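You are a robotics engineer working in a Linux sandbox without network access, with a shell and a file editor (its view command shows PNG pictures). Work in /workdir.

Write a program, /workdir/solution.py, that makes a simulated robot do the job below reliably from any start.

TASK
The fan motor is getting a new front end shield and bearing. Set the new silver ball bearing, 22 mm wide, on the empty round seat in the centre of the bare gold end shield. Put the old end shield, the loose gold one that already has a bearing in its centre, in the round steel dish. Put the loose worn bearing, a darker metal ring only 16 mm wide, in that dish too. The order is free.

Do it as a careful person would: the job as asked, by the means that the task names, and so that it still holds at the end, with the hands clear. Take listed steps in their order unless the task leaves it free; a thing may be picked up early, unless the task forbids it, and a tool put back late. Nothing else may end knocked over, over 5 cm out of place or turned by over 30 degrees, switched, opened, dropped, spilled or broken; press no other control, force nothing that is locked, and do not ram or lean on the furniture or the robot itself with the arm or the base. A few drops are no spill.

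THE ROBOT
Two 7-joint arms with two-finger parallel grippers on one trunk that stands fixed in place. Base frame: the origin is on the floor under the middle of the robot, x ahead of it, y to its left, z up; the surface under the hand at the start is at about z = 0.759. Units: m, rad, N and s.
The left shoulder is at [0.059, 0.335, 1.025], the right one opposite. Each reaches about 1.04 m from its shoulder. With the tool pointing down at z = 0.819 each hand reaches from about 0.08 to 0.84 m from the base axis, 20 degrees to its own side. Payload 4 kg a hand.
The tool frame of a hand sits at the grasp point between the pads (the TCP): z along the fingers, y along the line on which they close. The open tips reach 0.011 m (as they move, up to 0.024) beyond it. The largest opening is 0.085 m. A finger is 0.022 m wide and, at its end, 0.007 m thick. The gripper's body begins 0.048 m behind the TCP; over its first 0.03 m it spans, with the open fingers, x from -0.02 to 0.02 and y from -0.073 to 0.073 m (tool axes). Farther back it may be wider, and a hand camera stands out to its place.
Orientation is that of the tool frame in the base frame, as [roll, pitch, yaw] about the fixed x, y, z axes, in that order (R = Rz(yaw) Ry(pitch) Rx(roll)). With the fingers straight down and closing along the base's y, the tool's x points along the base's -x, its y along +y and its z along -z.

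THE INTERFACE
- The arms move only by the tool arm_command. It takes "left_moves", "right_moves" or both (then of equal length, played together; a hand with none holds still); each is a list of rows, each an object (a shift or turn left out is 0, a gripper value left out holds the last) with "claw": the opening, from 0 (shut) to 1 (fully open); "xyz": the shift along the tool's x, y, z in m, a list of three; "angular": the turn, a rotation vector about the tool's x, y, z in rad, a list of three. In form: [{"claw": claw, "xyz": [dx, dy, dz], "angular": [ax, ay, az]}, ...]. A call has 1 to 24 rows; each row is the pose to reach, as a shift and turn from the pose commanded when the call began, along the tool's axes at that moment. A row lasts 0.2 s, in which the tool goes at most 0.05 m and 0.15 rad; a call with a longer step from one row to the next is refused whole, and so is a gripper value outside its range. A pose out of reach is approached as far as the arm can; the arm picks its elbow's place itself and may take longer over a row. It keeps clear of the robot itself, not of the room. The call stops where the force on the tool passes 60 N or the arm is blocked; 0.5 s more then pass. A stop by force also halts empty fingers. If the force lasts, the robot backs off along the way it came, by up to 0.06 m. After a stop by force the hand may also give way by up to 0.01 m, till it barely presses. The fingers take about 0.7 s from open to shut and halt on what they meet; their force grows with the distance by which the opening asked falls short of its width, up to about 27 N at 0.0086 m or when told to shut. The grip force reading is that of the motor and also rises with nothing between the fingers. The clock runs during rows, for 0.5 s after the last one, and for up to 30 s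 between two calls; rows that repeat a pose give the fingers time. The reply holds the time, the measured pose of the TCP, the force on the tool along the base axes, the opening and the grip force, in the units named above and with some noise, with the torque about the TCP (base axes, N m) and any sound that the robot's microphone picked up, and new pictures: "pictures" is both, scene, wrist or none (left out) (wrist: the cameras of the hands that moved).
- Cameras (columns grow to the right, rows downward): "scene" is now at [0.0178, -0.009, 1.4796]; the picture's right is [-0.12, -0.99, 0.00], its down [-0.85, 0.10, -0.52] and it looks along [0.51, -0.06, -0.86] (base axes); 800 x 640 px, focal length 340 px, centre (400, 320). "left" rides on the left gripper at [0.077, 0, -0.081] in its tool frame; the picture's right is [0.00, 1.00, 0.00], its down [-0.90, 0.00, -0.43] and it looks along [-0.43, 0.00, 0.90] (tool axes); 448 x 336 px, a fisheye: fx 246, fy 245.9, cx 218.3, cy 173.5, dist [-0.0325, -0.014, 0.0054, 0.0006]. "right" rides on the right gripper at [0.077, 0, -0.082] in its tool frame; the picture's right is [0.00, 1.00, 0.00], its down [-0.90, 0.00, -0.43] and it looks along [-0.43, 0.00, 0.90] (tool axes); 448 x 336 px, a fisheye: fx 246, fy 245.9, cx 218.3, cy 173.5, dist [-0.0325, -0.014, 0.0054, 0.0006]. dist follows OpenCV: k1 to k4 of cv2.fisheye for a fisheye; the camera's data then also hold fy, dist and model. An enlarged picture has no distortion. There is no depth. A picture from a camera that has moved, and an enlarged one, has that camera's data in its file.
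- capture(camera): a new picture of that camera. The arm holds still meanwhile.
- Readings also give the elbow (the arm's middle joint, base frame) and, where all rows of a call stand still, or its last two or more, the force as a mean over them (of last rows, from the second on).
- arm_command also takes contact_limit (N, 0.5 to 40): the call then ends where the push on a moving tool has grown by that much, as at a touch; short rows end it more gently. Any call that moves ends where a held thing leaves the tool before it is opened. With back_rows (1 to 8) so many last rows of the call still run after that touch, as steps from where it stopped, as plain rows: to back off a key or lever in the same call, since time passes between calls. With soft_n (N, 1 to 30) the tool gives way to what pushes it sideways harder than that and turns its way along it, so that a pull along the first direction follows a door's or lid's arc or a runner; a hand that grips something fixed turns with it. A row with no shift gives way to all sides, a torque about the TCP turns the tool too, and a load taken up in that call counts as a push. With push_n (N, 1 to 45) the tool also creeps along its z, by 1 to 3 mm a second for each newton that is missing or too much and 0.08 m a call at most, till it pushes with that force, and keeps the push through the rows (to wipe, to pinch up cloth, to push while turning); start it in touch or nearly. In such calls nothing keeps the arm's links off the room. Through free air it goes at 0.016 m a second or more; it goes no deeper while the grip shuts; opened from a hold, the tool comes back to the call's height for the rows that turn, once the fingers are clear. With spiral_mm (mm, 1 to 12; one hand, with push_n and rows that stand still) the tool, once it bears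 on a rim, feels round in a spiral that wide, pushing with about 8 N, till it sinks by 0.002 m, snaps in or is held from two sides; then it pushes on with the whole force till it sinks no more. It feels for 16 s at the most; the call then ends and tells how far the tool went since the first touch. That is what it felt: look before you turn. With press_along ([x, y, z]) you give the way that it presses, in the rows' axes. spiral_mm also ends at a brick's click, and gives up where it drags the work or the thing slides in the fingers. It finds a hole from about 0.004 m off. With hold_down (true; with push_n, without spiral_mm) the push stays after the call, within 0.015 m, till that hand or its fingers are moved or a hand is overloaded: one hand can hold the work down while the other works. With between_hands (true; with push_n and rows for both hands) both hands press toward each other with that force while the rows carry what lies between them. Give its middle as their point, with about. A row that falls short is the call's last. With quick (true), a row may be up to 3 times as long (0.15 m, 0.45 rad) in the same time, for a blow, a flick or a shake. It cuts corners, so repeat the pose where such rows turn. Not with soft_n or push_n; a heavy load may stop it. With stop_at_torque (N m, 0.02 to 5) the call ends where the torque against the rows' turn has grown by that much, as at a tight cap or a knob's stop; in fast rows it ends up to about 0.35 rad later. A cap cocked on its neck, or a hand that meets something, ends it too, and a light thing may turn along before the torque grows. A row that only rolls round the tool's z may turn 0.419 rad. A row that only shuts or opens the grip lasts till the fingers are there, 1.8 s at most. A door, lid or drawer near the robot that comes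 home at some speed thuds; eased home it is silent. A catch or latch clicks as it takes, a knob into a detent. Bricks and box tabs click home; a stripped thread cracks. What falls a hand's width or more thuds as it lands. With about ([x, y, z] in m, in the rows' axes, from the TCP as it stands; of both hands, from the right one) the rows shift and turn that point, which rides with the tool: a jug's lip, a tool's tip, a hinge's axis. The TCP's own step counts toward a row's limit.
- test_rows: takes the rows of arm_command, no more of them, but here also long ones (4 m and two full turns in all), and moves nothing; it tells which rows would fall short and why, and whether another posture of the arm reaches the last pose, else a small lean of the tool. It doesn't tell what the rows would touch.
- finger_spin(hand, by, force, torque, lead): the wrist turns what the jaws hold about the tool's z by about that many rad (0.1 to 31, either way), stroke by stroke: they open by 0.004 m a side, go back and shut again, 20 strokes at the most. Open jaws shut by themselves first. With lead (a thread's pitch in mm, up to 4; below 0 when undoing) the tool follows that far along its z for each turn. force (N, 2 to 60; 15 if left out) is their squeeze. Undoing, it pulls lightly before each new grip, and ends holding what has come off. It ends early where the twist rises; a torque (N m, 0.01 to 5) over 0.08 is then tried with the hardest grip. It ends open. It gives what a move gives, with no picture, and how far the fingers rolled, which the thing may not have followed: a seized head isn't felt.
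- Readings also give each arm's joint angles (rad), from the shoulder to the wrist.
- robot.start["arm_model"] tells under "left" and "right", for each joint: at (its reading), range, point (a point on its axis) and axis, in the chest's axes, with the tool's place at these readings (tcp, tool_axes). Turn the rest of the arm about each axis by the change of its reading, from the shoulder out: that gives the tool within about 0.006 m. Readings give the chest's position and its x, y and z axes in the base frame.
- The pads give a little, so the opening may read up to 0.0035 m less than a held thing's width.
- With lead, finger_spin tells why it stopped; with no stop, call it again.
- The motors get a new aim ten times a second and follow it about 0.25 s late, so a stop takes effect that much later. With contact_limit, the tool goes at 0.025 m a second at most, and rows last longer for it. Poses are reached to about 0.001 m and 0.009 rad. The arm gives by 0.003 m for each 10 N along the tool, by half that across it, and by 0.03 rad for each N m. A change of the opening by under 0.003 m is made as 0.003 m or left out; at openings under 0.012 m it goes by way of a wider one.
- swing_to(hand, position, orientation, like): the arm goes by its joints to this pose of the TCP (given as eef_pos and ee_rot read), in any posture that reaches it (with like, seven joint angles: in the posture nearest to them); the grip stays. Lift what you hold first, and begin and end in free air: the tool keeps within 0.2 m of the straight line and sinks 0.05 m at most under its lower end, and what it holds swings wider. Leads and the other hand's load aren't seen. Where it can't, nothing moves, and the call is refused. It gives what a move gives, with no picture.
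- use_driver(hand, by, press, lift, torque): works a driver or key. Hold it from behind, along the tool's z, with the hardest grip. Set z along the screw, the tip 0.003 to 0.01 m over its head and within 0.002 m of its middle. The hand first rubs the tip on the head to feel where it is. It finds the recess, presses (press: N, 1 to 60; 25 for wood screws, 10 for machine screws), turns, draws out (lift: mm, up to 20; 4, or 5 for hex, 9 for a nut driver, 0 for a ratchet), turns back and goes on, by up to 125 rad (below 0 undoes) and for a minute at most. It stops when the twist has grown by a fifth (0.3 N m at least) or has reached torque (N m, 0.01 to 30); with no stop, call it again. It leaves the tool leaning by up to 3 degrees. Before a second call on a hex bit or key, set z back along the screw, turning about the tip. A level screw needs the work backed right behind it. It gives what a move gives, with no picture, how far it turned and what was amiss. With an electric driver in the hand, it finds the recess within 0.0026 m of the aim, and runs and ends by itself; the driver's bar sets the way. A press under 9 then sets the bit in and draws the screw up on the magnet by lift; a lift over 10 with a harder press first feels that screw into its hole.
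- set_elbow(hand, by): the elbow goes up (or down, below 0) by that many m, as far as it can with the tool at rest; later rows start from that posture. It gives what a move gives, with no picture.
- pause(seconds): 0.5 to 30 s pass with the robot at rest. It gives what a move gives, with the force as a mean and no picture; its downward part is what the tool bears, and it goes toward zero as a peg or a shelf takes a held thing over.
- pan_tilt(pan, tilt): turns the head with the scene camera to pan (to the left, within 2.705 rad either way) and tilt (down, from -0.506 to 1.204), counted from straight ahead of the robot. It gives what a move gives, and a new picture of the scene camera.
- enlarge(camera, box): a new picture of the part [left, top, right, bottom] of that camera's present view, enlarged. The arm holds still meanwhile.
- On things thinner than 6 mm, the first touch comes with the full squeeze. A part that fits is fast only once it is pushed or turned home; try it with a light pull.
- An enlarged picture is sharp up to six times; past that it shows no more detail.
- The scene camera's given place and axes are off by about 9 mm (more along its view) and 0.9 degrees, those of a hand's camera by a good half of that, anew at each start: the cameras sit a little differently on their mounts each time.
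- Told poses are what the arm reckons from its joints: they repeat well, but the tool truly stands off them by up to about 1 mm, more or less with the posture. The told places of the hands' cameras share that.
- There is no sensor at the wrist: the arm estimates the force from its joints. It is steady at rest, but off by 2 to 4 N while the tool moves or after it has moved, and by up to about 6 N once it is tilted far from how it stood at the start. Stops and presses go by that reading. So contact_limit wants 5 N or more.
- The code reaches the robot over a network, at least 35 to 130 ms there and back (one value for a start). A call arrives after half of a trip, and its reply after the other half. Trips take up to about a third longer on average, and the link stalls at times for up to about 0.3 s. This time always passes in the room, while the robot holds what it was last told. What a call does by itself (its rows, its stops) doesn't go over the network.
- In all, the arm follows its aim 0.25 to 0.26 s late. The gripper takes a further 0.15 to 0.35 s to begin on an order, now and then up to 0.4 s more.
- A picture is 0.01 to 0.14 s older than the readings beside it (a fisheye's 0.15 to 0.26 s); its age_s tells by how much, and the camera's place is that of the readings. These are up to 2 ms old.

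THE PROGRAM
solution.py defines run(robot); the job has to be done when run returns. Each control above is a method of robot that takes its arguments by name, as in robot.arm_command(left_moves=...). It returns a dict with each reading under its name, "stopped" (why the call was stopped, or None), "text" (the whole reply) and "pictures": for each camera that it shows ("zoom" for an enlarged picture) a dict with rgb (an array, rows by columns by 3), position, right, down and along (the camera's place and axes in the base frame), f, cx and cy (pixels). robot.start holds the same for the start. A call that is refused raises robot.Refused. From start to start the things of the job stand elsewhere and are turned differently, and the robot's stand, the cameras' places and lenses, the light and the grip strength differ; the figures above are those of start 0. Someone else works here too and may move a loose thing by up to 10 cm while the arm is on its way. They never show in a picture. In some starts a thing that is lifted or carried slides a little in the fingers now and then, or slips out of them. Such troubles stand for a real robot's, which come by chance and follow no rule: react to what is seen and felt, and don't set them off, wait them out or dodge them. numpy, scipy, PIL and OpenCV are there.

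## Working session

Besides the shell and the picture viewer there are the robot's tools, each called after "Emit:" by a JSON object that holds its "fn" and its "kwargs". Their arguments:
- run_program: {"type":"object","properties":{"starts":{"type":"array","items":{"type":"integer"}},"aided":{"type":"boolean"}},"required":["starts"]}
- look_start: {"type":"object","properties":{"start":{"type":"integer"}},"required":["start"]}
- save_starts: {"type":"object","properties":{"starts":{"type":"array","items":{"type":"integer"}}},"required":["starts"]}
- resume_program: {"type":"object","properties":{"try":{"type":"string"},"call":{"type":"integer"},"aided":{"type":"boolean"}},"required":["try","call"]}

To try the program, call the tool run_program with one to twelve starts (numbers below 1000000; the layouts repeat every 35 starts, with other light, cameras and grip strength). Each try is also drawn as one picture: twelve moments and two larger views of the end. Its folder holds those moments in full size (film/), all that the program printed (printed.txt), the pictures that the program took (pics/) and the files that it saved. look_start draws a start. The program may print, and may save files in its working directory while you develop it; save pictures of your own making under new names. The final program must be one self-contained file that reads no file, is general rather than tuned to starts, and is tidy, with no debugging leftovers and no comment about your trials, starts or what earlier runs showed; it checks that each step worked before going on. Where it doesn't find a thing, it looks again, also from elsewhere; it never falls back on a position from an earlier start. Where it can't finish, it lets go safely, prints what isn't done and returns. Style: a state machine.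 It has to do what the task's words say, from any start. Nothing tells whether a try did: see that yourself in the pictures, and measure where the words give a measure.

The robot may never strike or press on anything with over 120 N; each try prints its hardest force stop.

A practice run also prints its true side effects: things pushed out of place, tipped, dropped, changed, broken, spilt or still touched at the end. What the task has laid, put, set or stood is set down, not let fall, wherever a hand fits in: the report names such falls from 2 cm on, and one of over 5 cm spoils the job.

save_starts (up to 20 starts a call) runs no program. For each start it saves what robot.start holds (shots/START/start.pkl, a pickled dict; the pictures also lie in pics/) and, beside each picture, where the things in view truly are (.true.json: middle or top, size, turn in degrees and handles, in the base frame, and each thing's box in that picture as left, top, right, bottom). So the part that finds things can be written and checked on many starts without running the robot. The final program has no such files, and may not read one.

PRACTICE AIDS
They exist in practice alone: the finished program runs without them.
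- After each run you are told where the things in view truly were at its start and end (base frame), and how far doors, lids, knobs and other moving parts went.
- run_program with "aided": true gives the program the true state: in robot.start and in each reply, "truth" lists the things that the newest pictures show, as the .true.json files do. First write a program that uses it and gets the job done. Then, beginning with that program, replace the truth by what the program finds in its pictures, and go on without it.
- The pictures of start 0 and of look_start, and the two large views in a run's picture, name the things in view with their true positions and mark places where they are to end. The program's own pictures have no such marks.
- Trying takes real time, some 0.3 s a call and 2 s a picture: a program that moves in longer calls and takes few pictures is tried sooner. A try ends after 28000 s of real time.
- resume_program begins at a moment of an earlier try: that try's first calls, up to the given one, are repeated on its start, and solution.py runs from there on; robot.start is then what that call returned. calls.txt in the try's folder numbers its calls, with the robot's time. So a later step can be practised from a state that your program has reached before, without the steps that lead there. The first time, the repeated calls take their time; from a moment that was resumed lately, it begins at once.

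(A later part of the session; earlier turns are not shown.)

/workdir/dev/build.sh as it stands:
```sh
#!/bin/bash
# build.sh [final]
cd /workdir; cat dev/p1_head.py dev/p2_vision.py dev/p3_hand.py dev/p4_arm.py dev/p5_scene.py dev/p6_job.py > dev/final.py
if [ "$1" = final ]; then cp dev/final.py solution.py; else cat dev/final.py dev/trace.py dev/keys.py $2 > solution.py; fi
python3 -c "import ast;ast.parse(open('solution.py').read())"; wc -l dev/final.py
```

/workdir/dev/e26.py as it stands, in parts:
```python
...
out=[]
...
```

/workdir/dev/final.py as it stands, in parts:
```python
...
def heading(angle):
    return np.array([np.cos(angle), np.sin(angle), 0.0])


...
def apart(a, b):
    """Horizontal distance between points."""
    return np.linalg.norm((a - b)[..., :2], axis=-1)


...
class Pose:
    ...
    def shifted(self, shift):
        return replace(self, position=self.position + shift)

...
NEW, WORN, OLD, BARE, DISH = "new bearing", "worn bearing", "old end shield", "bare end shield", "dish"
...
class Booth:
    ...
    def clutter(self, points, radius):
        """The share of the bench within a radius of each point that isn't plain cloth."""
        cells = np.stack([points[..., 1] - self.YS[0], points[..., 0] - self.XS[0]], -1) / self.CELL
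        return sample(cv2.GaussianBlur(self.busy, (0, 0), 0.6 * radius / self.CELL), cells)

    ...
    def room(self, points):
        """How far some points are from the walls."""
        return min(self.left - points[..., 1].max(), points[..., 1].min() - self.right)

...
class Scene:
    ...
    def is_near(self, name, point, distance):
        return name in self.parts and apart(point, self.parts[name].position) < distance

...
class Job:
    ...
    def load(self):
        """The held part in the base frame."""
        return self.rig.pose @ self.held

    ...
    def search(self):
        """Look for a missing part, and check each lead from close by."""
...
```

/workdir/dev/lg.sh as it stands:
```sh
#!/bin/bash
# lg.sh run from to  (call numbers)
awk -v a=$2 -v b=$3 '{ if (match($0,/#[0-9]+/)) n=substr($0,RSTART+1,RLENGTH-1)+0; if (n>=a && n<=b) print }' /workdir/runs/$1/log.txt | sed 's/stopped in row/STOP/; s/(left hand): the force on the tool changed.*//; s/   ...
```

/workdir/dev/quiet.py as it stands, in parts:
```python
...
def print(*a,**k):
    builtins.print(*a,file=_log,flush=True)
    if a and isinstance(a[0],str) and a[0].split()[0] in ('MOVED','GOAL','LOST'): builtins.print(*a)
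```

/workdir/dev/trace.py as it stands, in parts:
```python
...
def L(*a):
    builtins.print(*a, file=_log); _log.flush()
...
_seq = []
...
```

Emit:
{"fn": "run_program", "kwargs": {"starts": [158,140,141,142,143,144,145,146,147,148,149,150]}}

```text
start 158: the program ran to its end; ended at 239 s after 141 calls; force stops 0; side effects: none; picture: runs/029_start158/film.png
truly, at the start (base frame, m): steel parts dish middle [0.715, -0.17, 0.781], turned -90.0 degrees; front end shield middle [0.84, 0.051, 0.772], turned -38.0 degrees; dish top [0.715, -0.17, 0.774], turned -90.0 degrees; new ball bearing middle [0.729, 0.144, 0.763], turned 23.0 degrees; bearing seat top [0.695, 0.03, 0.767], turned -90.0 degrees; bare end shield middle [0.695, 0.03, 0.772], turned -90.0 degrees
truly, at the end (base frame, m): worn bearing middle [0.74, -0.188, 0.777], turned -151.0 degrees; steel parts dish middle [0.715, -0.17, 0.781], turned -90.0 degrees; front end shield middle [0.701, -0.158, 0.786], turned -37.0 degrees; dish top [0.715, -0.17, 0.774], turned -90.0 degrees; new ball bearing middle [0.694, 0.03, 0.771], turned 15.0 degrees; bearing seat top [0.694, 0.03, 0.767], turned -89.0 degrees
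truly, parts that move: right front guard clip turns from 0 (shut) to 90 (open) degrees: 90 at the start, 90 to 90 on the way, 90 at the end; rotor shaft turns from 0 (shut) to 360 (open) degrees: 0 at the start, 0 to 0 on the way, 0 at the end
cal:Non gra:wor gra:old Dropped(carry#66) gra:old gra:new t239 seat off 0.1

start 140: the program ran to its end; ended at 215 s after 124 calls; force stops 0; side effects: none; picture: runs/029_start140/film.png
truly, at the start (base frame, m): worn bearing middle [0.727, 0.192, 0.763], turned -90.0 degrees; steel parts dish middle [0.615, -0.12, 0.781], turned -90.0 degrees; front end shield middle [0.74, 0.101, 0.772], turned -38.0 degrees; dish top [0.615, -0.12, 0.774], turned -90.0 degrees; new ball bearing middle [0.572, 0.2, 0.763], turned -58.0 degrees; bearing seat top [0.582, 0.099, 0.767], turned -152.0 degrees; steel-bushed yoke clamp middle [0.732, -0.254, 0.763], turned -40.0 degrees; plain yoke clamp middle [0.668, -0.021, 0.763], turned 22.0 degrees; cross-head screwdriver middle [0.805, -0.172, 0.771], turned 43.0 degrees; bare end shield middle [0.582, 0.099, 0.772], turned -152.0 degrees; green motor lead middle [0.816, -0.104, 0.768]; base cap middle [0.826, -0.221, 0.764], turned -90.0 degrees; meter switch middle [0.616, -0.51, 0.782], turned to 0.0 degrees (shut 0.0, open 90.0)
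truly, at the end (base frame, m): worn bearing middle [0.64, -0.139, 0.777], turned -130.0 degrees; steel parts dish middle [0.615, -0.12, 0.781], turned -90.0 degrees; front end shield middle [0.602, -0.108, 0.786], turned -39.0 degrees; dish top [0.615, -0.12, 0.774], turned -90.0 degrees; new ball bearing middle [0.581, 0.099, 0.771], turned -69.0 degrees; bearing seat top [0.581, 0.099, 0.767], turned -152.0 degrees; meter switch middle [0.616, -0.51, 0.782], turned to 0.0 degrees (shut 0.0, open 90.0); left front guard clip middle [0.748, 0.292, 0.838], turned to 90.0 degrees (shut 0.0, open 90.0)
truly, parts that move: meter switch turns from 0 (shut) to 90 (open) degrees: 0 at the start, 0 to 0 on the way, 0 at the end; left front guard clip turns from 0 (shut) to 90 (open) degrees: 90 at the start, 90 to 90 on the way, 90 at the end; right front guard clip turns from 0 (shut) to 90 (open) degrees: 90 at the start, 90 to 90 on the way, 90 at the end; rotor shaft turns from 0 (shut) to 360 (open) degrees: 0 at the start, 0 to 0 on the way, 0 at the end
cal:Non gra:wor gra:old gra:new t215 seat off 0.1

start 141: the program ran to its end; ended at 225 s after 127 calls; force stops 0; side effects: none; picture: runs/029_start141/film.png
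truly, at the start (base frame, m): worn bearing middle [0.827, 0.142, 0.763], turned -90.0 degrees; steel parts dish middle [0.715, -0.17, 0.781], turned -90.0 degrees; front end shield middle [0.84, 0.051, 0.772], turned -38.0 degrees; dish top [0.715, -0.17, 0.774], turned -90.0 degrees; new ball bearing middle [0.726, 0.116, 0.763], turned -118.0 degrees; bearing seat top [0.695, 0.03, 0.767], turned -90.0 degrees; bare end shield middle [0.695, 0.03, 0.772], turned -90.0 degrees; left front guard clip middle [0.848, 0.242, 0.838], turned to 90.0 degrees (shut 0.0, open 90.0); motor cover middle [0.914, 0.186, 0.865], turned -3.0 degrees
truly, at the end (base frame, m): worn bearing middle [0.746, -0.194, 0.777], turned -113.0 degrees; steel parts dish middle [0.715, -0.17, 0.781], turned -90.0 degrees; front end shield middle [0.705, -0.162, 0.786], turned -37.0 degrees; dish top [0.715, -0.17, 0.774], turned -90.0 degrees; new ball bearing middle [0.695, 0.03, 0.771], turned -129.0 degrees; bearing seat top [0.695, 0.03, 0.767], turned -90.0 degrees
truly, parts that move: left front guard clip turns from 0 (shut) to 90 (open) degrees: 90 at the start, 90 to 90 on the way, 90 at the end; right front guard clip turns from 0 (shut) to 90 (open) degrees: 90 at the start, 90 to 90 on the way, 90 at the end; rotor shaft turns from 0 (shut) to 360 (open) degrees: 0 at the start, 0 to 0 on the way, 0 at the end
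cal:Non gra:wor gra:old gra:new t225 seat off 0.1

start 142: the program ran to its end; ended at 212 s after 122 calls; force stops 0; side effects: none; picture: runs/029_start142/film.png
truly, at the start (base frame, m): steel parts dish middle [0.631, -0.199, 0.781], turned 0.0 degrees; front end shield middle [0.74, 0.051, 0.772], turned -38.0 degrees; dish top [0.631, -0.199, 0.774], turned 0.0 degrees; new ball bearing middle [0.575, 0.141, 0.763], turned 161.0 degrees; bearing seat top [0.592, 0.048, 0.767], turned 57.0 degrees; plain yoke clamp middle [0.668, -0.071, 0.763], turned 22.0 degrees; bare end shield middle [0.592, 0.048, 0.772], turned 57.0 degrees
truly, at the end (base frame, m): worn bearing middle [0.659, -0.225, 0.777], turned -119.0 degrees; steel parts dish middle [0.631, -0.199, 0.781], turned 0.0 degrees; front end shield middle [0.623, -0.191, 0.786], turned -44.0 degrees; dish top [0.631, -0.199, 0.774], turned 0.0 degrees; new ball bearing middle [0.592, 0.048, 0.771], turned 153.0 degrees; bearing seat top [0.592, 0.048, 0.767], turned 57.0 degrees; meter switch middle [0.616, -0.56, 0.782], turned to 0.0 degrees (shut 0.0, open 90.0)
truly, parts that move: meter switch turns from 0 (shut) to 90 (open) degrees: 0 at the start, 0 to 0 on the way, 0 at the end; left front guard clip turns from 0 (shut) to 90 (open) degrees: 90 at the start, 90 to 90 on the way, 90 at the end; right front guard clip turns from 0 (shut) to 90 (open) degrees: 90 at the start, 90 to 90 on the way, 90 at the end; rotor shaft turns from 0 (shut) to 360 (open) degrees: 0 at the start, 0 to 0 on the way, 0 at the end
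cal:Non gra:wor gra:old gra:new t212 seat off 0.1

start 143: the program ran to its end; ended at 228 s after 129 calls; force stops 0; side effects: none; picture: runs/029_start143/film.png
truly, at the start (base frame, m): worn bearing middle [0.777, 0.192, 0.763], turned -90.0 degrees; steel parts dish middle [0.664, -0.206, 0.781], turned -79.0 degrees; front end shield middle [0.79, 0.101, 0.772], turned -38.0 degrees; dish top [0.664, -0.206, 0.774], turned -79.0 degrees; new ball bearing middle [0.614, 0.163, 0.763], turned -34.0 degrees; bearing seat top [0.645, 0.08, 0.767], turned -90.0 degrees; bare end shield middle [0.645, 0.08, 0.772], turned -90.0 degrees; left front guard clip middle [0.798, 0.292, 0.838], turned to 90.0 degrees (shut 0.0, open 90.0); motor cover middle [0.864, 0.236, 0.865], turned -3.0 degrees; plain yoke clamp middle [0.718, -0.021, 0.763], turned 22.0 degrees
truly, at the end (base frame, m): worn bearing middle [0.637, -0.219, 0.777], turned -118.0 degrees; steel parts dish middle [0.664, -0.206, 0.781], turned -79.0 degrees; front end shield middle [0.682, -0.198, 0.786], turned -51.0 degrees; dish top [0.664, -0.206, 0.774], turned -79.0 degrees; new ball bearing middle [0.645, 0.08, 0.771], turned -40.0 degrees; bearing seat top [0.645, 0.08, 0.767], turned -89.0 degrees
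truly, parts that move: left front guard clip turns from 0 (shut) to 90 (open) degrees: 90 at the start, 90 to 90 on the way, 90 at the end; right front guard clip turns from 0 (shut) to 90 (open) degrees: 90 at the start, 90 to 90 on the way, 90 at the end; rotor shaft turns from 0 (shut) to 360 (open) degrees: 0 at the start, 0 to 0 on the way, 0 at the end; meter switch turns from 0 (shut) to 90 (open) degrees: 0 at the start, 0 to 0 on the way, 0 at the end
cal:Non gra:wor gra:old gra:new t228 seat off 0.2

start 144: the program ran to its end; ended at 218 s after 126 calls; force stops 0; side effects: none; picture: runs/029_start144/film.png
truly, at the start (base frame, m): worn bearing middle [0.77, 0.182, 0.763], turned -113.0 degrees; steel parts dish middle [0.665, -0.12, 0.781], turned -90.0 degrees; front end shield middle [0.79, 0.101, 0.772], turned -38.0 degrees; dish top [0.665, -0.12, 0.774], turned -90.0 degrees; new ball bearing middle [0.679, 0.166, 0.763], turned 144.0 degrees; bearing seat top [0.645, 0.08, 0.767], turned -90.0 degrees; bare end shield middle [0.645, 0.08, 0.772], turned -90.0 degrees; left front guard clip middle [0.798, 0.292, 0.838], turned to 90.0 degrees (shut 0.0, open 90.0); plain yoke clamp middle [0.718, -0.021, 0.763], turned 22.0 degrees; motor cover middle [0.864, 0.236, 0.865], turned -3.0 degrees
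truly, at the end (base frame, m): worn bearing middle [0.696, -0.144, 0.777], turned -138.0 degrees; steel parts dish middle [0.665, -0.12, 0.781], turned -90.0 degrees; front end shield middle [0.656, -0.113, 0.786], turned -37.0 degrees; dish top [0.665, -0.12, 0.774], turned -90.0 degrees; new ball bearing middle [0.645, 0.079, 0.771], turned 137.0 degrees; bearing seat top [0.645, 0.079, 0.767], turned -90.0 degrees
truly, parts that move: left front guard clip turns from 0 (shut) to 90 (open) degrees: 90 at the start, 90 to 90 on the way, 90 at the end; right front guard clip turns from 0 (shut) to 90 (open) degrees: 90 at the start, 90 to 90 on the way, 90 at the end; rotor shaft turns from 0 (shut) to 360 (open) degrees: 0 at the start, 0 to 0 on the way, 0 at the end
cal:Non gra:wor gra:old gra:new t218 seat off 0.1

start 145: the program ran to its end; ended at 248 s after 143 calls; force stops 0; side effects: none; picture: runs/029_start145/film.png
truly, at the start (base frame, m): worn bearing middle [0.777, 0.192, 0.763], turned -90.0 degrees; steel parts dish middle [0.665, -0.12, 0.781], turned -90.0 degrees; front end shield middle [0.79, 0.101, 0.772], turned -38.0 degrees; dish top [0.665, -0.12, 0.774], turned -90.0 degrees; new ball bearing middle [0.616, 0.199, 0.763], turned -144.0 degrees; bearing seat top [0.645, 0.08, 0.767], turned -90.0 degrees; plain yoke clamp middle [0.718, -0.021, 0.763], turned 22.0 degrees; bare end shield middle [0.645, 0.08, 0.772], turned -90.0 degrees; steel-bushed yoke clamp middle [0.782, -0.254, 0.763], turned -40.0 degrees; cross-head screwdriver middle [0.855, -0.172, 0.771], turned 43.0 degrees; left front guard clip middle [0.798, 0.292, 0.838], turned to 90.0 degrees (shut 0.0, open 90.0); green motor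 lead middle [0.866, -0.104, 0.768]; base cap middle [0.876, -0.221, 0.764], turned -90.0 degrees
truly, at the end (base frame, m): worn bearing middle [0.697, -0.144, 0.777], turned -115.0 degrees; steel parts dish middle [0.665, -0.12, 0.781], turned -90.0 degrees; front end shield middle [0.66, -0.109, 0.786], turned -71.0 degrees; dish top [0.665, -0.12, 0.774], turned -90.0 degrees; new ball bearing middle [0.644, 0.08, 0.771], turned -157.0 degrees; bearing seat top [0.644, 0.08, 0.767], turned -90.0 degrees
truly, parts that move: left front guard clip turns from 0 (shut) to 90 (open) degrees: 90 at the start, 90 to 90 on the way, 90 at the end; right front guard clip turns from 0 (shut) to 90 (open) degrees: 90 at the start, 90 to 90 on the way, 90 at the end; rotor shaft turns from 0 (shut) to 360 (open) degrees: 0 at the start, 0 to 0 on the way, 0 at the end
cal:Non gra:wor gra:old Dropped(carry#65) gra:old gra:new t248 seat off 0.2

start 146: the program ran to its end; ended at 216 s after 124 calls; force stops 0; side effects: none; picture: runs/029_start146/film.png
truly, at the start (base frame, m): worn bearing middle [0.777, 0.192, 0.763], turned -90.0 degrees; steel parts dish middle [0.647, -0.163, 0.781], turned 7.0 degrees; front end shield middle [0.79, 0.101, 0.772], turned -38.0 degrees; dish top [0.647, -0.163, 0.774], turned 7.0 degrees; new ball bearing middle [0.612, 0.198, 0.763], turned 132.0 degrees; bearing seat top [0.629, 0.093, 0.767], turned -55.0 degrees; bare end shield middle [0.629, 0.093, 0.772], turned -55.0 degrees
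truly, at the end (base frame, m): worn bearing middle [0.677, -0.189, 0.777], turned -133.0 degrees; steel parts dish middle [0.647, -0.163, 0.781], turned 7.0 degrees; front end shield middle [0.64, -0.155, 0.786], turned -40.0 degrees; dish top [0.647, -0.163, 0.774], turned 7.0 degrees; new ball bearing middle [0.629, 0.094, 0.771], turned 123.0 degrees; bearing seat top [0.629, 0.094, 0.767], turned -55.0 degrees
truly, parts that move: left front guard clip turns from 0 (shut) to 90 (open) degrees: 90 at the start, 90 to 90 on the way, 90 at the end; right front guard clip turns from 0 (shut) to 90 (open) degrees: 90 at the start, 90 to 90 on the way, 90 at the end; rotor shaft turns from 0 (shut) to 360 (open) degrees: 0 at the start, 0 to 0 on the way, 0 at the end
cal:Non gra:wor gra:old gra:new t216 seat off 0.1

start 147: the program ran to its end; ended at 205 s after 126 calls; force stops 0; side effects: none; picture: runs/029_start147/film.png
truly, at the start (base frame, m): worn bearing middle [0.712, 0.208, 0.763], turned -171.0 degrees; steel parts dish middle [0.615, -0.12, 0.781], turned -90.0 degrees; front end shield middle [0.74, 0.101, 0.772], turned -38.0 degrees; dish top [0.615, -0.12, 0.774], turned -90.0 degrees; new ball bearing middle [0.562, 0.184, 0.763], turned -12.0 degrees; bearing seat top [0.572, 0.084, 0.767], turned 30.0 degrees; bare end shield middle [0.572, 0.084, 0.772], turned 30.0 degrees; plain yoke clamp middle [0.668, -0.021, 0.763], turned 22.0 degrees
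truly, at the end (base frame, m): worn bearing middle [0.646, -0.144, 0.777], turned 151.0 degrees; steel parts dish middle [0.615, -0.12, 0.781], turned -90.0 degrees; front end shield middle [0.606, -0.112, 0.786], turned -39.0 degrees; dish top [0.615, -0.12, 0.774], turned -90.0 degrees; new ball bearing middle [0.571, 0.084, 0.771], turned -21.0 degrees; bearing seat top [0.571, 0.084, 0.767], turned 30.0 degrees; meter switch middle [0.616, -0.51, 0.782], turned to 0.0 degrees (shut 0.0, open 90.0); left front guard clip middle [0.748, 0.292, 0.838], turned to 90.0 degrees (shut 0.0, open 90.0)
truly, parts that move: meter switch turns from 0 (shut) to 90 (open) degrees: 0 at the start, 0 to 0 on the way, 0 at the end; left front guard clip turns from 0 (shut) to 90 (open) degrees: 90 at the start, 90 to 90 on the way, 90 at the end; right front guard clip turns from 0 (shut) to 90 (open) degrees: 90 at the start, 90 to 90 on the way, 90 at the end; rotor shaft turns from 0 (shut) to 360 (open) degrees: 0 at the start, 0 to 0 on the way, 0 at the end
cal:Non gra:wor gra:old gra:new t205 seat off 0.1

start 148: the program ran to its end; ended at 208 s after 130 calls; force stops 0; side effects: none; picture: runs/029_start148/film.png
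truly, at the start (base frame, m): worn bearing middle [0.727, 0.142, 0.763], turned -90.0 degrees; steel parts dish middle [0.615, -0.17, 0.781], turned -90.0 degrees; front end shield middle [0.74, 0.051, 0.772], turned -38.0 degrees; dish top [0.615, -0.17, 0.774], turned -90.0 degrees; new ball bearing middle [0.595, 0.148, 0.763], turned -148.0 degrees; bearing seat top [0.595, 0.03, 0.767], turned -90.0 degrees; left front guard clip middle [0.748, 0.242, 0.838], turned to 90.0 degrees (shut 0.0, open 90.0); bare end shield middle [0.595, 0.03, 0.772], turned -90.0 degrees; motor cover middle [0.814, 0.186, 0.865], turned -3.0 degrees; plain yoke clamp middle [0.668, -0.071, 0.763], turned 22.0 degrees
truly, at the end (base frame, m): worn bearing middle [0.645, -0.195, 0.777], turned -150.0 degrees; steel parts dish middle [0.615, -0.17, 0.781], turned -90.0 degrees; front end shield middle [0.608, -0.162, 0.786], turned -42.0 degrees; dish top [0.615, -0.17, 0.774], turned -90.0 degrees; new ball bearing middle [0.596, 0.03, 0.771], turned -160.0 degrees; bearing seat top [0.596, 0.03, 0.767], turned -91.0 degrees; meter switch middle [0.616, -0.56, 0.782], turned to 0.0 degrees (shut 0.0, open 90.0)
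truly, parts that move: left front guard clip turns from 0 (shut) to 90 (open) degrees: 90 at the start, 90 to 90 on the way, 90 at the end; meter switch turns from 0 (shut) to 90 (open) degrees: 0 at the start, 0 to 0 on the way, 0 at the end; right front guard clip turns from 0 (shut) to 90 (open) degrees: 90 at the start, 90 to 90 on the way, 90 at the end; rotor shaft turns from 0 (shut) to 360 (open) degrees: 0 at the start, 0 to 0 on the way, 0 at the end
cal:Non gra:wor gra:old gra:new t208 seat off 0.1

start 149: the program ran to its end; ended at 216 s after 129 calls; force stops 0; side effects: none; picture: runs/029_start149/film.png
truly, at the start (base frame, m): worn bearing middle [0.708, 0.144, 0.763], turned -178.0 degrees; steel parts dish middle [0.615, -0.17, 0.781], turned -90.0 degrees; front end shield middle [0.74, 0.051, 0.772], turned -38.0 degrees; dish top [0.615, -0.17, 0.774], turned -90.0 degrees; new ball bearing middle [0.582, 0.115, 0.763], turned 25.0 degrees; bearing seat top [0.595, 0.03, 0.767], turned -90.0 degrees; plain yoke clamp middle [0.668, -0.071, 0.763], turned 22.0 degrees; bare end shield middle [0.595, 0.03, 0.772], turned -90.0 degrees; steel-bushed yoke clamp middle [0.732, -0.304, 0.763], turned -40.0 degrees; cross-head screwdriver middle [0.805, -0.222, 0.771], turned 43.0 degrees; left front guard clip middle [0.748, 0.242, 0.838], turned to 90.0 degrees (shut 0.0, open 90.0); green motor lead middle [0.816, -0.154, 0.768]; base cap middle [0.826, -0.271, 0.764], turned -90.0 degrees; motor cover middle [0.814, 0.186, 0.865], turned -3.0 degrees; meter switch middle [0.616, -0.56, 0.782], turned to 0.0 degrees (shut 0.0, open 90.0)
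truly, at the end (base frame, m): worn bearing middle [0.645, -0.196, 0.777], turned 155.0 degrees; steel parts dish middle [0.615, -0.17, 0.781], turned -90.0 degrees; front end shield middle [0.606, -0.163, 0.786], turned -41.0 degrees; dish top [0.615, -0.17, 0.774], turned -90.0 degrees; new ball bearing middle [0.595, 0.03, 0.771], turned 18.0 degrees; bearing seat top [0.595, 0.03, 0.767], turned -90.0 degrees; meter switch middle [0.616, -0.56, 0.782], turned to 0.0 degrees (shut 0.0, open 90.0)
truly, parts that move: left front guard clip turns from 0 (shut) to 90 (open) degrees: 90 at the start, 90 to 90 on the way, 90 at the end; meter switch turns from 0 (shut) to 90 (open) degrees: 0 at the start, 0 to 0 on the way, 0 at the end; right front guard clip turns from 0 (shut) to 90 (open) degrees: 90 at the start, 90 to 90 on the way, 90 at the end; rotor shaft turns from 0 (shut) to 360 (open) degrees: 0 at the start, 0 to 0 on the way, 0 at the end
cal:Non gra:wor gra:old gra:new t216 seat off 0.2

start 150: the program ran to its end; ended at 207 s after 127 calls; force stops 0; side effects: none; picture: runs/029_start150/film.png
truly, at the start (base frame, m): steel parts dish middle [0.715, -0.17, 0.781], turned -90.0 degrees; front end shield middle [0.84, 0.051, 0.772], turned -38.0 degrees; dish top [0.715, -0.17, 0.774], turned -90.0 degrees; new ball bearing middle [0.694, 0.134, 0.763], turned -162.0 degrees; bearing seat top [0.668, 0.031, 0.767], turned 107.0 degrees; bare end shield middle [0.668, 0.031, 0.772], turned 107.0 degrees; left front guard clip middle [0.848, 0.242, 0.838], turned to 90.0 degrees (shut 0.0, open 90.0)
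truly, at the end (base frame, m): worn bearing middle [0.746, -0.194, 0.777], turned -112.0 degrees; steel parts dish middle [0.715, -0.17, 0.781], turned -90.0 degrees; front end shield middle [0.707, -0.163, 0.786], turned -38.0 degrees; dish top [0.715, -0.17, 0.774], turned -90.0 degrees; new ball bearing middle [0.668, 0.031, 0.771], turned -171.0 degrees; bearing seat top [0.668, 0.031, 0.767], turned 107.0 degrees
truly, parts that move: left front guard clip turns from 0 (shut) to 90 (open) degrees: 90 at the start, 90 to 90 on the way, 90 at the end; right front guard clip turns from 0 (shut) to 90 (open) degrees: 90 at the start, 90 to 90 on the way, 90 at the end; rotor shaft turns from 0 (shut) to 360 (open) degrees: 0 at the start, 0 to 0 on the way, 0 at the end
cal:Non gra:wor gra:old gra:new t207 seat off 0.1
```

```bash
cd /workdir && dev/lg.sh 029_start158 58 88 | grep -v view; echo; dev/lg.sh 029_start145 57 88 | grep -v view
```

```text
 #58 t123.2 arm 9 8 [0.819 0.0687 0.8168] rot [-0.64 -0.67] w 0.0847 f [-2. 1. -1.] q6 0.45 el [0.44 0.34 1.21] 
 see old end shield [0.8409 0.0514 0.7611] q0.88 sl0 
 #61 t127.8 arm 13 8 [0.8364 0.0541 0.7875] rot [-0.64 -0.66] w 0.0847 f [-2. 1. -0.] q6 0.48 el [0.45 0.32 1.17] 
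 #62 t128.6 arm 1 [0.8364 0.0554 0.7893] rot [-0.64 -0.66] w 0.0847 f [-2. 1. -1.] q6 0.48 el [0.45 0.32 1.17] 
 #63 t129.4 arm 1 [0.8367 0.0543 0.7878] rot [-0.64 -0.67] w 0.0847 f [-1. 1. -0.] q6 0.46 el [0.45 0.32 1.18] 
 #64 t131.5 arm 3 [0.8366 0.0548 0.7874] rot [-0.64 -0.67] w 0.0693 f [-0. 1. -0.] q6 0.46 el [0.45 0.32 1.18] 
 #65 t133.1 arm 5 [0.8365 0.0546 0.8424] rot [-0.64 -0.67] w 0.0693 f [-1. 2. -2.] q6 0.56 el [0.44 0.32 1.2 ] 
== CARRY old end shield t133 #65
 release plan old end shield cost 5.8 open 0.080 [ 0.697 -0.156 0.801] tilt 37 az -38
 #66 t134.9 arm 14 [ 0.8084 -0.0228 0.8422] rot [-0.64 -0.66] w 0.0187 f [-1. 1. -1.] q6 0.52 el [0.43 0.27 1.21] STOP 5 (left hand): the held thing left the tool; the commanded pose is now 
 !! Dropped ()
== RECOVER old end shield t135 #66
 #67 t135.8 arm 1 [ 0.8084 -0.0223 0.8514] rot [-0.64 -0.66] w 0.0 f [-2. 2. -2.] q6 0.54 el [0.43 0.27 1.22] 
== INSPECT old end shield t136 #67
 #68 t138.5 arm 10 [ 0.6876 -0.1502 0.9248] rot [-0.45 -0.66] w 0.0851 f [-1. 2. -0.] q6 0.96 el [0.37 0.16 1.25] 
 see dish [ 0.7166 -0.1707 0.76 ] q0.96 sl0 
 #71 t142.2 arm 9 [ 0.7808 -0.0108 0.8945] rot [-0.45 -0.44] w 0.0851 f [-2. 1. 1.] q6 0.91 el [0.41 0.22 1.24] 
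 see old end shield [0.8333 0.0083 0.76 ] q0.91 sl0 
== GRASP old end shield t143 #73
 grasp plan old end shield w 0.070 cost 10.7 open 0.085 [0.8318 0.0096 0.7896] tilt 37 az -40
 #74 t147.3 arm 7 [0.8143 0.0243 0.8597] rot [-0.64 -0.7 ] w 0.0851 f [-1. 1. -0.] q6 0.56 el [0.43 0.31 1.22] 
 #75 t149.7 arm 9 8 [0.8153 0.0231 0.8194] rot [-0.64 -0.71] w 0.0851 f [-1. 1. -1.] q6 0.49 el [0.44 0.31 1.2 ] 
 see old end shield [0.8334 0.0083 0.7612] q0.86 sl0 
 #78 t155.0 arm 12 8 [0.8317 0.0102 0.7905] rot [-0.64 -0.71] w 0.0851 f [-2. 2. -0.] q6 0.51 el [0.45 0.29 1.17] 
 #79 t156.8 arm 3 [0.8318 0.01 0.7915] rot [-0.64 -0.7 ] w 0.0693 f [-2. 0. 1.] q6 0.50 el [0.45 0.29 1.17] 
 #80 t158.4 arm 5 [0.8314 0.0104 0.8442] rot [-0.64 -0.7 ] w 0.0693 f [-1. 1. -2.] q6 0.59 el [0.44 0.29 1.2 ] 
== CARRY old end shield t158 #80
 release plan old end shield cost 0.8 open 0.080 [ 0.6999 -0.1579 0.8036] tilt 37 az -38
 #81 t161.4 arm 12 [ 0.7007 -0.1579 0.8455] rot [-0.64 -0.66] w 0.0693 f [-2. 2. -2.] q6 0.43 el [0.37 0.16 1.25] 
 see dish [ 0.718 -0.1708 0.76 ] q0.91 sl0 
== SET_DOWN old end shield t162 #83
 hold [-15.9 0.3 25.8] q0.77 slant 0.6 
 release plan old end shield cost 0.7 open 0.080 [ 0.7009 -0.1574 0.8042] tilt 37 az -38
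 #86 t165.4 arm 1 [ 0.7006 -0.1576 0.8462] rot [-0.65 -0.66] w 0.0693 f [-1. 2. -2.] q6 0.40 el [0.37 0.15 1.25] 
 #87 t167.4 arm 7 8 [ 0.7001 -0.1574 0.8108] rot [-0.65 -0.65] w 0.0693 f [-2. 1. -1.] q6 0.33 el [0.37 0.14 1.24] 
 #88 t168.2 arm 1 [ 0.7013 -0.1575 0.8127] rot [-0.64 -0.65] w 0.0693 f [-1. 1. -1.] q6 0.35 el [0.37 0.14 1.24] 

== GRASP old end shield t116 #57
 grasp plan old end shield w 0.070 cost 13.5 open 0.085 [0.7853 0.1037 0.7873] tilt 33 az -38
 #58 t119.0 arm 7 [0.7696 0.1165 0.8569] rot [-0.58 -0.66] w 0.0851 f [-2. -1. 1.] q6 0.49 el [0.4 0.37 1.27] 
 #59 t121.2 arm 8 8 [0.7697 0.1159 0.8166] rot [-0.58 -0.66] w 0.0851 f [-2. -0. -1.] q6 0.41 el [0.42 0.36 1.25] 
 see old end shield [0.789 0.101 0.76 ] q0.90 sl0 
 #62 t125.6 arm 12 8 [0.7853 0.1038 0.7874] rot [-0.58 -0.67] w 0.0851 f [-2. -2. -0.] q6 0.39 el [0.43 0.35 1.22] 
 #63 t127.3 arm 3 [0.7854 0.1039 0.7877] rot [-0.59 -0.67] w 0.0693 f [-3. -2. -0.] q6 0.39 el [0.43 0.35 1.22] 
 #64 t128.9 arm 5 [0.7858 0.1035 0.8423] rot [-0.58 -0.67] w 0.0693 f [-2. -0. -2.] q6 0.49 el [0.42 0.35 1.25] 
== CARRY old end shield t129 #64
 release plan old end shield cost 1.3 open 0.080 [ 0.6512 -0.1101 0.8013] tilt 33 az -37
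 #65 t131.1 arm 14 [ 0.7424 -0.002 0.8426] rot [-0.58 -0.65] w 0.0116 f [-2. -2. 1.] q6 0.43 el [0.4 0.27 1.27] STOP 7 (left hand): the held thing left the tool; the commanded pose is now th
 !! Dropped ()
== RECOVER old end shield t131 #65
 #66 t131.9 arm 1 [ 0.7423 -0.0016 0.8529] rot [-0.58 -0.65] w 0.0 f [-1. -1. -1.] q6 0.45 el [0.4 0.27 1.27] 
== INSPECT old end shield t132 #66
 #67 t134.2 arm 9 [ 0.6358 -0.0991 0.9241] rot [-0.45 -0.65] w 0.0851 f [-2. 0. 0.] q6 0.74 el [0.33 0.2 1.32] 
 see dish [ 0.6647 -0.1202 0.76 ] q0.98 sl0 
 #70 t137.4 arm 7 [0.7154 0.0112 0.8956] rot [-0.46 -0.45] w 0.0851 f [-0. -2. 0.] q6 0.68 el [0.36 0.24 1.31] 
 see old end shield [0.7741 0.0279 0.76 ] q0.96 sl0 
== GRASP old end shield t138 #72
 grasp plan old end shield w 0.070 cost 6.8 open 0.085 [0.7695 0.0313 0.787 ] tilt 37 az -36
 #73 t142.6 arm 6 [0.7513 0.0442 0.8567] rot [-0.64 -0.64] w 0.0851 f [-2. -1. 0.] q6 0.34 el [0.39 0.31 1.28] 
 #74 t144.7 arm 8 8 [0.7518 0.0448 0.817 ] rot [-0.64 -0.63] w 0.0851 f [-1. -1. -2.] q6 0.25 el [0.41 0.3 1.26] 
 see old end shield [0.7744 0.0276 0.76 ] q0.92 sl0 
 #77 t149.9 arm 13 8 [0.7703 0.0309 0.7866] rot [-0.64 -0.63] w 0.0851 f [-2. -1. 1.] q6 0.24 el [0.42 0.28 1.23] 
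 #78 t151.5 arm 3 [0.7698 0.0306 0.7863] rot [-0.64 -0.63] w 0.0693 f [-2. -1. 0.] q6 0.24 el [0.42 0.28 1.23] 
 #79 t153.2 arm 5 [0.7697 0.0308 0.8423] rot [-0.64 -0.63] w 0.0693 f [-2. -1. -1.] q6 0.34 el [0.4 0.29 1.26] 
== CARRY old end shield t153 #79
 release plan old end shield cost 4.3 open 0.080 [ 0.6506 -0.1096 0.801 ] tilt 37 az -37
 #80 t155.9 arm 10 [ 0.6507 -0.1085 0.8414] rot [-0.64 -0.65] w 0.0686 f [-2. 0. -1.] q6 0.20 el [0.33 0.16 1.3 ] 
 see dish [ 0.6647 -0.12 0.76 ] q0.98 sl0 
== SET_DOWN old end shield t157 #82
 hold [-16.8 -0.2 27.9] q0.61 slant 5.1 
 release plan old end shield cost 5.2 open 0.080 [ 0.6568 -0.1039 0.806 ] tilt 42 az -71
 #85 t161.8 arm 12 [ 0.6563 -0.1042 0.847 ] rot [-0.73 -1.23] w 0.0686 f [-4. -0. -2.] q6 0.45 el [0.44 0.34 1.21] 
 #86 t163.8 arm 7 8 [ 0.6566 -0.1032 0.8134] rot [-0.73 -1.24] w 0.0686 f [-1. 1. -1.] q6 0.40 el [0.45 0.33 1.19] 
 #87 t164.6 arm 1 [ 0.6572 -0.1046 0.815 ] rot [-0.72 -1.25] w 0.0686 f [-1. -0. -1.] q6 0.41 el [0.45 0.33 1.19] 
 #88 t165.3 arm 1 [ 0.6568 -0.1049 0.8133] rot [-0.73 -1.23] w 0.0686 f [-2. -1. -1.] q6 0.41 el [0.45 0.33 1.18] 
```

```bash
cd /workdir && for r in runs/028_start* runs/029_start*; do echo "$r $(grep -c '^   grasp plan' $r/log.txt) $(grep '^   grasp plan' $r/log.txt | awk '{for(i=1;i<=NF;i++) if($i=="cost") printf "%s ", $(i+1)}') | $(grep '^   hold' $r/log.txt | sed 's/.*q\([0-9.]*\) slant \([0-9.]*\).*/\1,\2/' | tr '\n' ' ') | $(grep -c STOP $r/log.txt) $(grep -c 'stopped' $r/log.txt) $(grep 'mount' $r/log.txt | tail -1 | sed 's/.*misfit//')"; done
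```

```text
runs/028_start129 3 5.4 13.3 3.0  | 0.89,3.2 0.84,0.7 0.99,0.7  | 0 3  0.18 
runs/028_start130 3 11.4 16.4 3.0  | 0.82,1.0 0.76,1.0 0.98,0.1  | 0 3  0.06 
runs/028_start131 3 8.1 13.1 3.0  | 0.84,0.8 0.74,0.2 0.99,0.2  | 0 3  0.08 
runs/028_start132 3 7.3 10.8 3.0  | 0.86,1.1 0.83,0.2 0.97,0.3  | 0 3  0.14 
runs/028_start133 3 4.9 11.6 4.8  | 0.87,8.8 0.82,0.5 1.00,0.2  | 0 3  0.09 
runs/028_start134 3 5.1 14.8 3.0  | 0.85,8.5 0.86,0.3 0.99,0.7  | 0 3  0.07 
runs/028_start135 4 10.9 14.0 3.0 17.3  | 0.79,0.5 0.80,1.1 0.99,0.9 0.97,0.4  | 0 4  0.13 
runs/028_start136 3 5.5 12.3 5.2  | 0.80,0.5 0.69,0.5 1.00,0.7  | 0 3  0.10 
runs/028_start137 3 7.7 13.4 3.0  | 0.77,1.1 0.78,1.3 0.99,0.8  | 0 3  0.10 
runs/028_start138 3 4.8 12.6 3.8  | 0.90,2.3 0.76,0.8 0.98,0.8  | 0 3  0.04 
runs/028_start139 3 3.6 14.1 3.0  | 0.93,8.1 0.89,3.6 0.99,0.1  | 0 3  0.09 
runs/028_start153 3 8.8 15.3 3.0  | 0.75,8.8 0.73,0.9 0.98,0.5  | 0 3  0.09 
runs/029_start140 3 9.6 16.4 3.0  | 0.84,6.9 0.70,1.1 0.99,0.9  | 0 3  0.08 
runs/029_start141 3 5.3 12.4 3.0  | 0.84,3.8 0.58,7.0 1.00,0.5  | 0 3  0.07 
runs/029_start142 3 7.4 13.1 3.0  | 0.88,4.1 0.77,0.5 0.99,0.7  | 0 3  0.15 
runs/029_start143 3 6.7 21.9 3.0  | 0.86,12.5 0.89,5.2 1.00,0.8  | 0 3  0.09 
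runs/029_start144 3 5.1 11.9 3.0  | 0.81,2.8 0.75,1.0 0.99,0.4  | 0 3  0.15 
runs/029_start145 4 7.2 13.5 6.8 3.0  | 0.79,0.1 0.61,5.1 1.00,0.2  | 0 4  0.10 
runs/029_start146 3 5.5 10.8 3.0  | 0.86,3.3 0.80,0.5 0.99,0.6  | 0 3  0.10 
runs/029_start147 3 4.9 12.6 3.0  | 0.96,1.8 0.80,0.4 0.99,0.3  | 0 3  0.26 
runs/029_start148 3 8.8 13.2 3.0  | 0.80,1.2 0.77,1.3 0.99,0.7  | 0 3  0.15 
runs/029_start149 3 4.8 13.2 3.0  | 0.95,1.6 0.83,4.4 0.99,0.3  | 0 3  0.08 
runs/029_start150 3 4.7 11.1 3.0  | 0.93,1.5 0.79,1.3 1.00,0.3  | 0 3  0.10 
runs/029_start158 4 3.9 13.4 10.7 3.0  | 0.77,3.5 0.77,0.6 1.00,0.7  | 0 4  0.20 
```

```bash
cd /workdir && ls runs | sed 's/_start.*//' | sort | uniq -c | tr '\n' ' '; echo; ls runs/029_start158 | grep -v pkl; cat > dev/e28.py <<'E'
import re,glob,numpy as np
for f in sorted(glob.glob('runs/*/log.txt')):
    last={}; handled=set(); out=[]; state=''
    for l in open(f):
        m=re.match(r'== (\w+) (.*?) t(\d+) #(\d+)',l)
        if m:
            state=m.group(1); cur=m.group(2); n=m.group(4)
            if state in('CARRY','LAY_ASIDE','NUDGE','RECOVER'): handled.add(cur)
        m=re.match(r'\s+see (new bearing|worn bearing|old end shield|bare end shield|dish) \[([^\]]*)\] q([\d.]+)',l)
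        if m:
            k=m.group(1); p=np.array([float(x) for x in m.group(2).split()]); q=float(m.group(3))
            if state=='SURVEY':
                if k not in last or q>last[k][1]: last[k]=(p,q)
                continue
            if k in last and k not in handled and np.linalg.norm((p-last[k][0])[:2])>0.025: out.append('%s moved %.0f mm (%s #%s)'%(k,1000*np.linalg.norm((p-last[k][0])[:2]),state,n))
            last[k]=(p,q)
    if out: print(f.split('/')[1],out[:3])
E
python3 dev/e28.py
```

```text
      1 002       1 004       1 005       1 006       1 007       8 008       1 009       8 010       6 011      12 012       4 013       4 014       4 015       4 016       4 017       6 018       1 019       6 020       6 021       2 022      12 023      12 024       6 025       4 026       4 027      12 028      12 029 
calls.txt
film
film.png
log.txt
pics
printed.txt
solution.py
010_start1 ['dish moved 32 mm (INSPECT #22)', 'worn bearing moved 36 mm (INSPECT #22)', 'old end shield moved 39 mm (INSPECT #53)']
011_start11 ['dish moved 31 mm (INSPECT #74)']
011_start12 ['dish moved 70 mm (SEARCH #136)']
012_start22 ['new bearing moved 31 mm (SEARCH #16)', 'worn bearing moved 34 mm (INSPECT #76)']
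012_start25 ['dish moved 27 mm (INSPECT #21)', 'worn bearing moved 30 mm (INSPECT #21)', 'old end shield moved 28 mm (INSPECT #49)']
012_start28 ['dish moved 35 mm (INSPECT #21)', 'worn bearing moved 36 mm (INSPECT #21)', 'old end shield moved 37 mm (INSPECT #49)']
012_start29 ['worn bearing moved 27 mm (INSPECT #21)', 'old end shield moved 27 mm (INSPECT #52)']
012_start32 ['bare end shield moved 130 mm (CARRY #125)', 'bare end shield moved 130 mm (CARRY #131)', 'bare end shield moved 123 mm (CARRY #137)']
013_start22 ['dish moved 26 mm (INSPECT #21)', 'worn bearing moved 33 mm (INSPECT #21)', 'old end shield moved 32 mm (INSPECT #51)']
014_start12 ['dish moved 93 mm (SEARCH #158)']
016_start22 ['dish moved 25 mm (INSPECT #21)', 'worn bearing moved 33 mm (INSPECT #21)', 'old end shield moved 32 mm (INSPECT #49)']
017_start22 ['dish moved 26 mm (INSPECT #21)', 'worn bearing moved 34 mm (INSPECT #21)', 'old end shield moved 32 mm (INSPECT #49)']
021_start25 ['new bearing moved 25 mm (INSPECT #21)']
022_start25 ['new bearing moved 25 mm (INSPECT #21)']
023_start105 ['old end shield moved 25 mm (INSPECT #51)']
023_start111 ['dish moved 30 mm (INSPECT #21)', 'worn bearing moved 26 mm (INSPECT #21)', 'old end shield moved 26 mm (INSPECT #52)']
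024_start118 ['worn bearing moved 27 mm (INSPECT #21)']
024_start122 ['dish moved 39 mm (INSPECT #21)', 'worn bearing moved 52 mm (SEARCH #30)', 'old end shield moved 48 mm (SEARCH #76)']
024_start123 ['old end shield moved 32 mm (INSPECT #64)']
024_start125 ['dish moved 35 mm (INSPECT #21)', 'worn bearing moved 29 mm (INSPECT #21)', 'old end shield moved 29 mm (INSPECT #52)']
024_start126 ['dish moved 27 mm (INSPECT #21)', 'worn bearing moved 33 mm (INSPECT #21)', 'old end shield moved 34 mm (INSPECT #49)']
024_start128 ['dish moved 25 mm (INSPECT #21)', 'worn bearing moved 26 mm (INSPECT #21)', 'old end shield moved 30 mm (INSPECT #52)']
028_start129 ['worn bearing moved 27 mm (INSPECT #21)', 'new bearing moved 25 mm (INSPECT #85)']
028_start134 ['worn bearing moved 26 mm (INSPECT #21)', 'old end shield moved 27 mm (INSPECT #53)']
028_start153 ['dish moved 27 mm (INSPECT #21)']
```

```bash
cd /workdir && ls shots | tr '\n' ' '; ls shots/0 shots/0/pics; python3 -c "
import json,glob
f=glob.glob('shots/0/pics/*scene*.true.json')[0]; d=json.load(open(f)); print(type(d)); print(json.dumps(d if isinstance(d,list) else d)[:700])"
```

```text
0 1 10 11 12 13 14 15 16 17 18 19 2 20 21 22 23 24 25 26 27 28 29 3 30 31 32 33 34 4 5 6 7 8 9 shots/0:
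pics
start.pkl

shots/0/pics:
000_left.json
000_left.png
000_left.true.json
000_right.json
000_right.png
000_right.true.json
000_scene.json
000_scene.png
000_scene.true.json
<class 'dict'>
{"time_s": 0.0, "things": [{"name": "worn bearing", "centre": [0.727, 0.192, 0.763], "size": [0.016, 0.016, 0.006], "yaw": -90.0, "tilt": 0, "foot_top_z": [0.76, 0.766]}, {"name": "steel parts dish", "centre": [0.615, -0.12, 0.781], "size": [0.15, 0.146, 0.042], "yaw": -90.0, "tilt": 0, "foot_top_z": [0.76, 0.802], "box": [386, 236, 444, 284]}, {"name": "front end shield", "centre": [0.74, 0.101, 0.772], "size": [0.071, 0.071, 0.024], "yaw": -38.0, "tilt": 0, "foot_top_z": [0.76, 0.784], "box": [315, 224, 346, 250]}, {"name": "dish", "top": [0.615, -0.12, 0.774], "size": [0.094, 0.094], "yaw": -90.0}, {"name": "new ball bearing", "centre": [0.572, 0.2, 0.763], "size": [0.022, 0.022, 0.007], 
```

```bash
cd /workdir && cat > dev/e29.py <<'E'
import re,glob,json,numpy as np
TN={'new bearing':'new ball bearing','worn bearing':'worn bearing','old end shield':'front end shield','bare end shield':'bare end shield','dish':'steel parts dish'}
truth={}
for s in range(35):
    t={}
    for f in glob.glob(f'shots/{s}/pics/*.true.json'):
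        for th in json.load(open(f))['things']:
            if 'centre' in th: t[th['name']]=np.array(th['centre'])
    truth[s]=t
n=0
for f in sorted(glob.glob('runs/*/log.txt')):
    s=int(re.search(r'start(\d+)',f).group(1)); t=truth[s%35]
    handled=set(); out={}; state=''; n+=1
    for l in open(f):
        m=re.match(r'== (\w+) (.*?) t(\d+) #(\d+)',l)
        if m:
            state=m.group(1); cur=m.group(2); c=m.group(4)
            if state in('CARRY','LAY_ASIDE','NUDGE','RECOVER'): handled.add(cur)
        m=re.match(r'\s+see (new bearing|worn bearing|old end shield|bare end shield|dish) \[([^\]]*)\] q([\d.]+)',l)
        if m and state in('INSPECT','GRASP','CARRY'):
            k=m.group(1); p=np.array([float(x) for x in m.group(2).split()])
            if k not in handled and TN[k] in t:
                d=np.linalg.norm((p-t[TN[k]])[:2])
                if d>0.012: out.setdefault(k,'%.0f mm %s #%s'%(1000*d,state,c))
    if out: print(f.split('/')[1],out)
print(n,'logs')
E
python3 dev/e29.py
```

```text
011_start11 {'dish': '29 mm INSPECT #74'}
011_start12 {'dish': '26 mm INSPECT #101'}
011_start13 {'bare end shield': '14 mm INSPECT #176'}
012_start32 {'bare end shield': '129 mm CARRY #125'}
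014_start12 {'dish': '93 mm INSPECT #167'}
016_start7 {'worn bearing': '17 mm INSPECT #34'}
017_start9 {'dish': '12 mm CARRY #58'}
019_start3 {'bare end shield': '19 mm INSPECT #113'}
020_start15 {'bare end shield': '14 mm INSPECT #81'}
024_start123 {'old end shield': '32 mm INSPECT #64'}
138 logs
```

```bash
cd /workdir && cat > dev/mv.py <<'E'

# one-time shifts of the belief: key -> [(state, part in work, thing, distance)]
MOVES = {
    0: [('grasp', WORN, WORN, 0.10), ('carry', OLD, DISH, 0.09), ('grasp', NEW, NEW, 0.06)],
    1: [('calibrate', None, NEW, 0.10), ('grasp', OLD, OLD, 0.10), ('carry', NEW, BARE, 0.10)],
    2: [('carry', WORN, DISH, 0.10), ('inspect', OLD, OLD, 0.08), ('set_down', NEW, BARE, 0.08)],
    3: [('inspect', WORN, DISH, 0.10), ('set_down', OLD, DISH, 0.06), ('grasp', NEW, NEW, 0.10)],
    4: [('set_down', WORN, DISH, 0.09), ('grasp', OLD, OLD, 0.04), ('inspect', NEW, BARE, 0.10)],
    6: [('grasp', WORN, WORN, 0.03), ('carry', OLD, DISH, 0.04), ('carry', NEW, BARE, 0.04)],
}
def _mover(state):
    f = getattr(Job, state)
    def g(self):
        for m in list(MOVES.get(_P.key, [])):
            if m[0] == state and m[1] == self.name:
                MOVES[_P.key].remove(m); thing, d = m[2], m[3]; p = self.scene.parts[thing]
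                ways = [d * heading(a) for a in np.arange(0, 6.28, 0.2)]
                def cost(w):
                    q = p.position + w
                    c = sum(100 * max(0, o.shape.radius + p.shape.radius + 0.015 - apart(q, o.position)) for k, o in self.scene.parts.items() if k != thing and k != self.name and not (thing == DISH and k == WORN))
                    return c + 100 * max(0, 0.02 + p.shape.radius - self.scene.booth.room(q)) + 100 * max(0, q[0] - p.position[0]) + float(self.scene.booth.clutter(q[None, None], p.shape.radius + 0.01)[0, 0])
                w = min(ways, key=cost)
                for k in [thing] + ([WORN] if thing == DISH and self.scene.is_near(WORN, p.position, 0.06) and self.name != WORN else []):
                    self.scene.parts[k] = self.scene.parts[k].shifted(w)
                L('   MOVED belief', thing, np.round(w, 3)); _seq.append('[mv %s %s %.2f]' % (state, thing[:3], d))
        return f(self)
    setattr(Job, state, g)
for _s in ('grasp', 'carry', 'calibrate', 'inspect', 'set_down'): _mover(_s)
E
dev/build.sh dev dev/mv.py
```

```text
1473 dev/final.py
```

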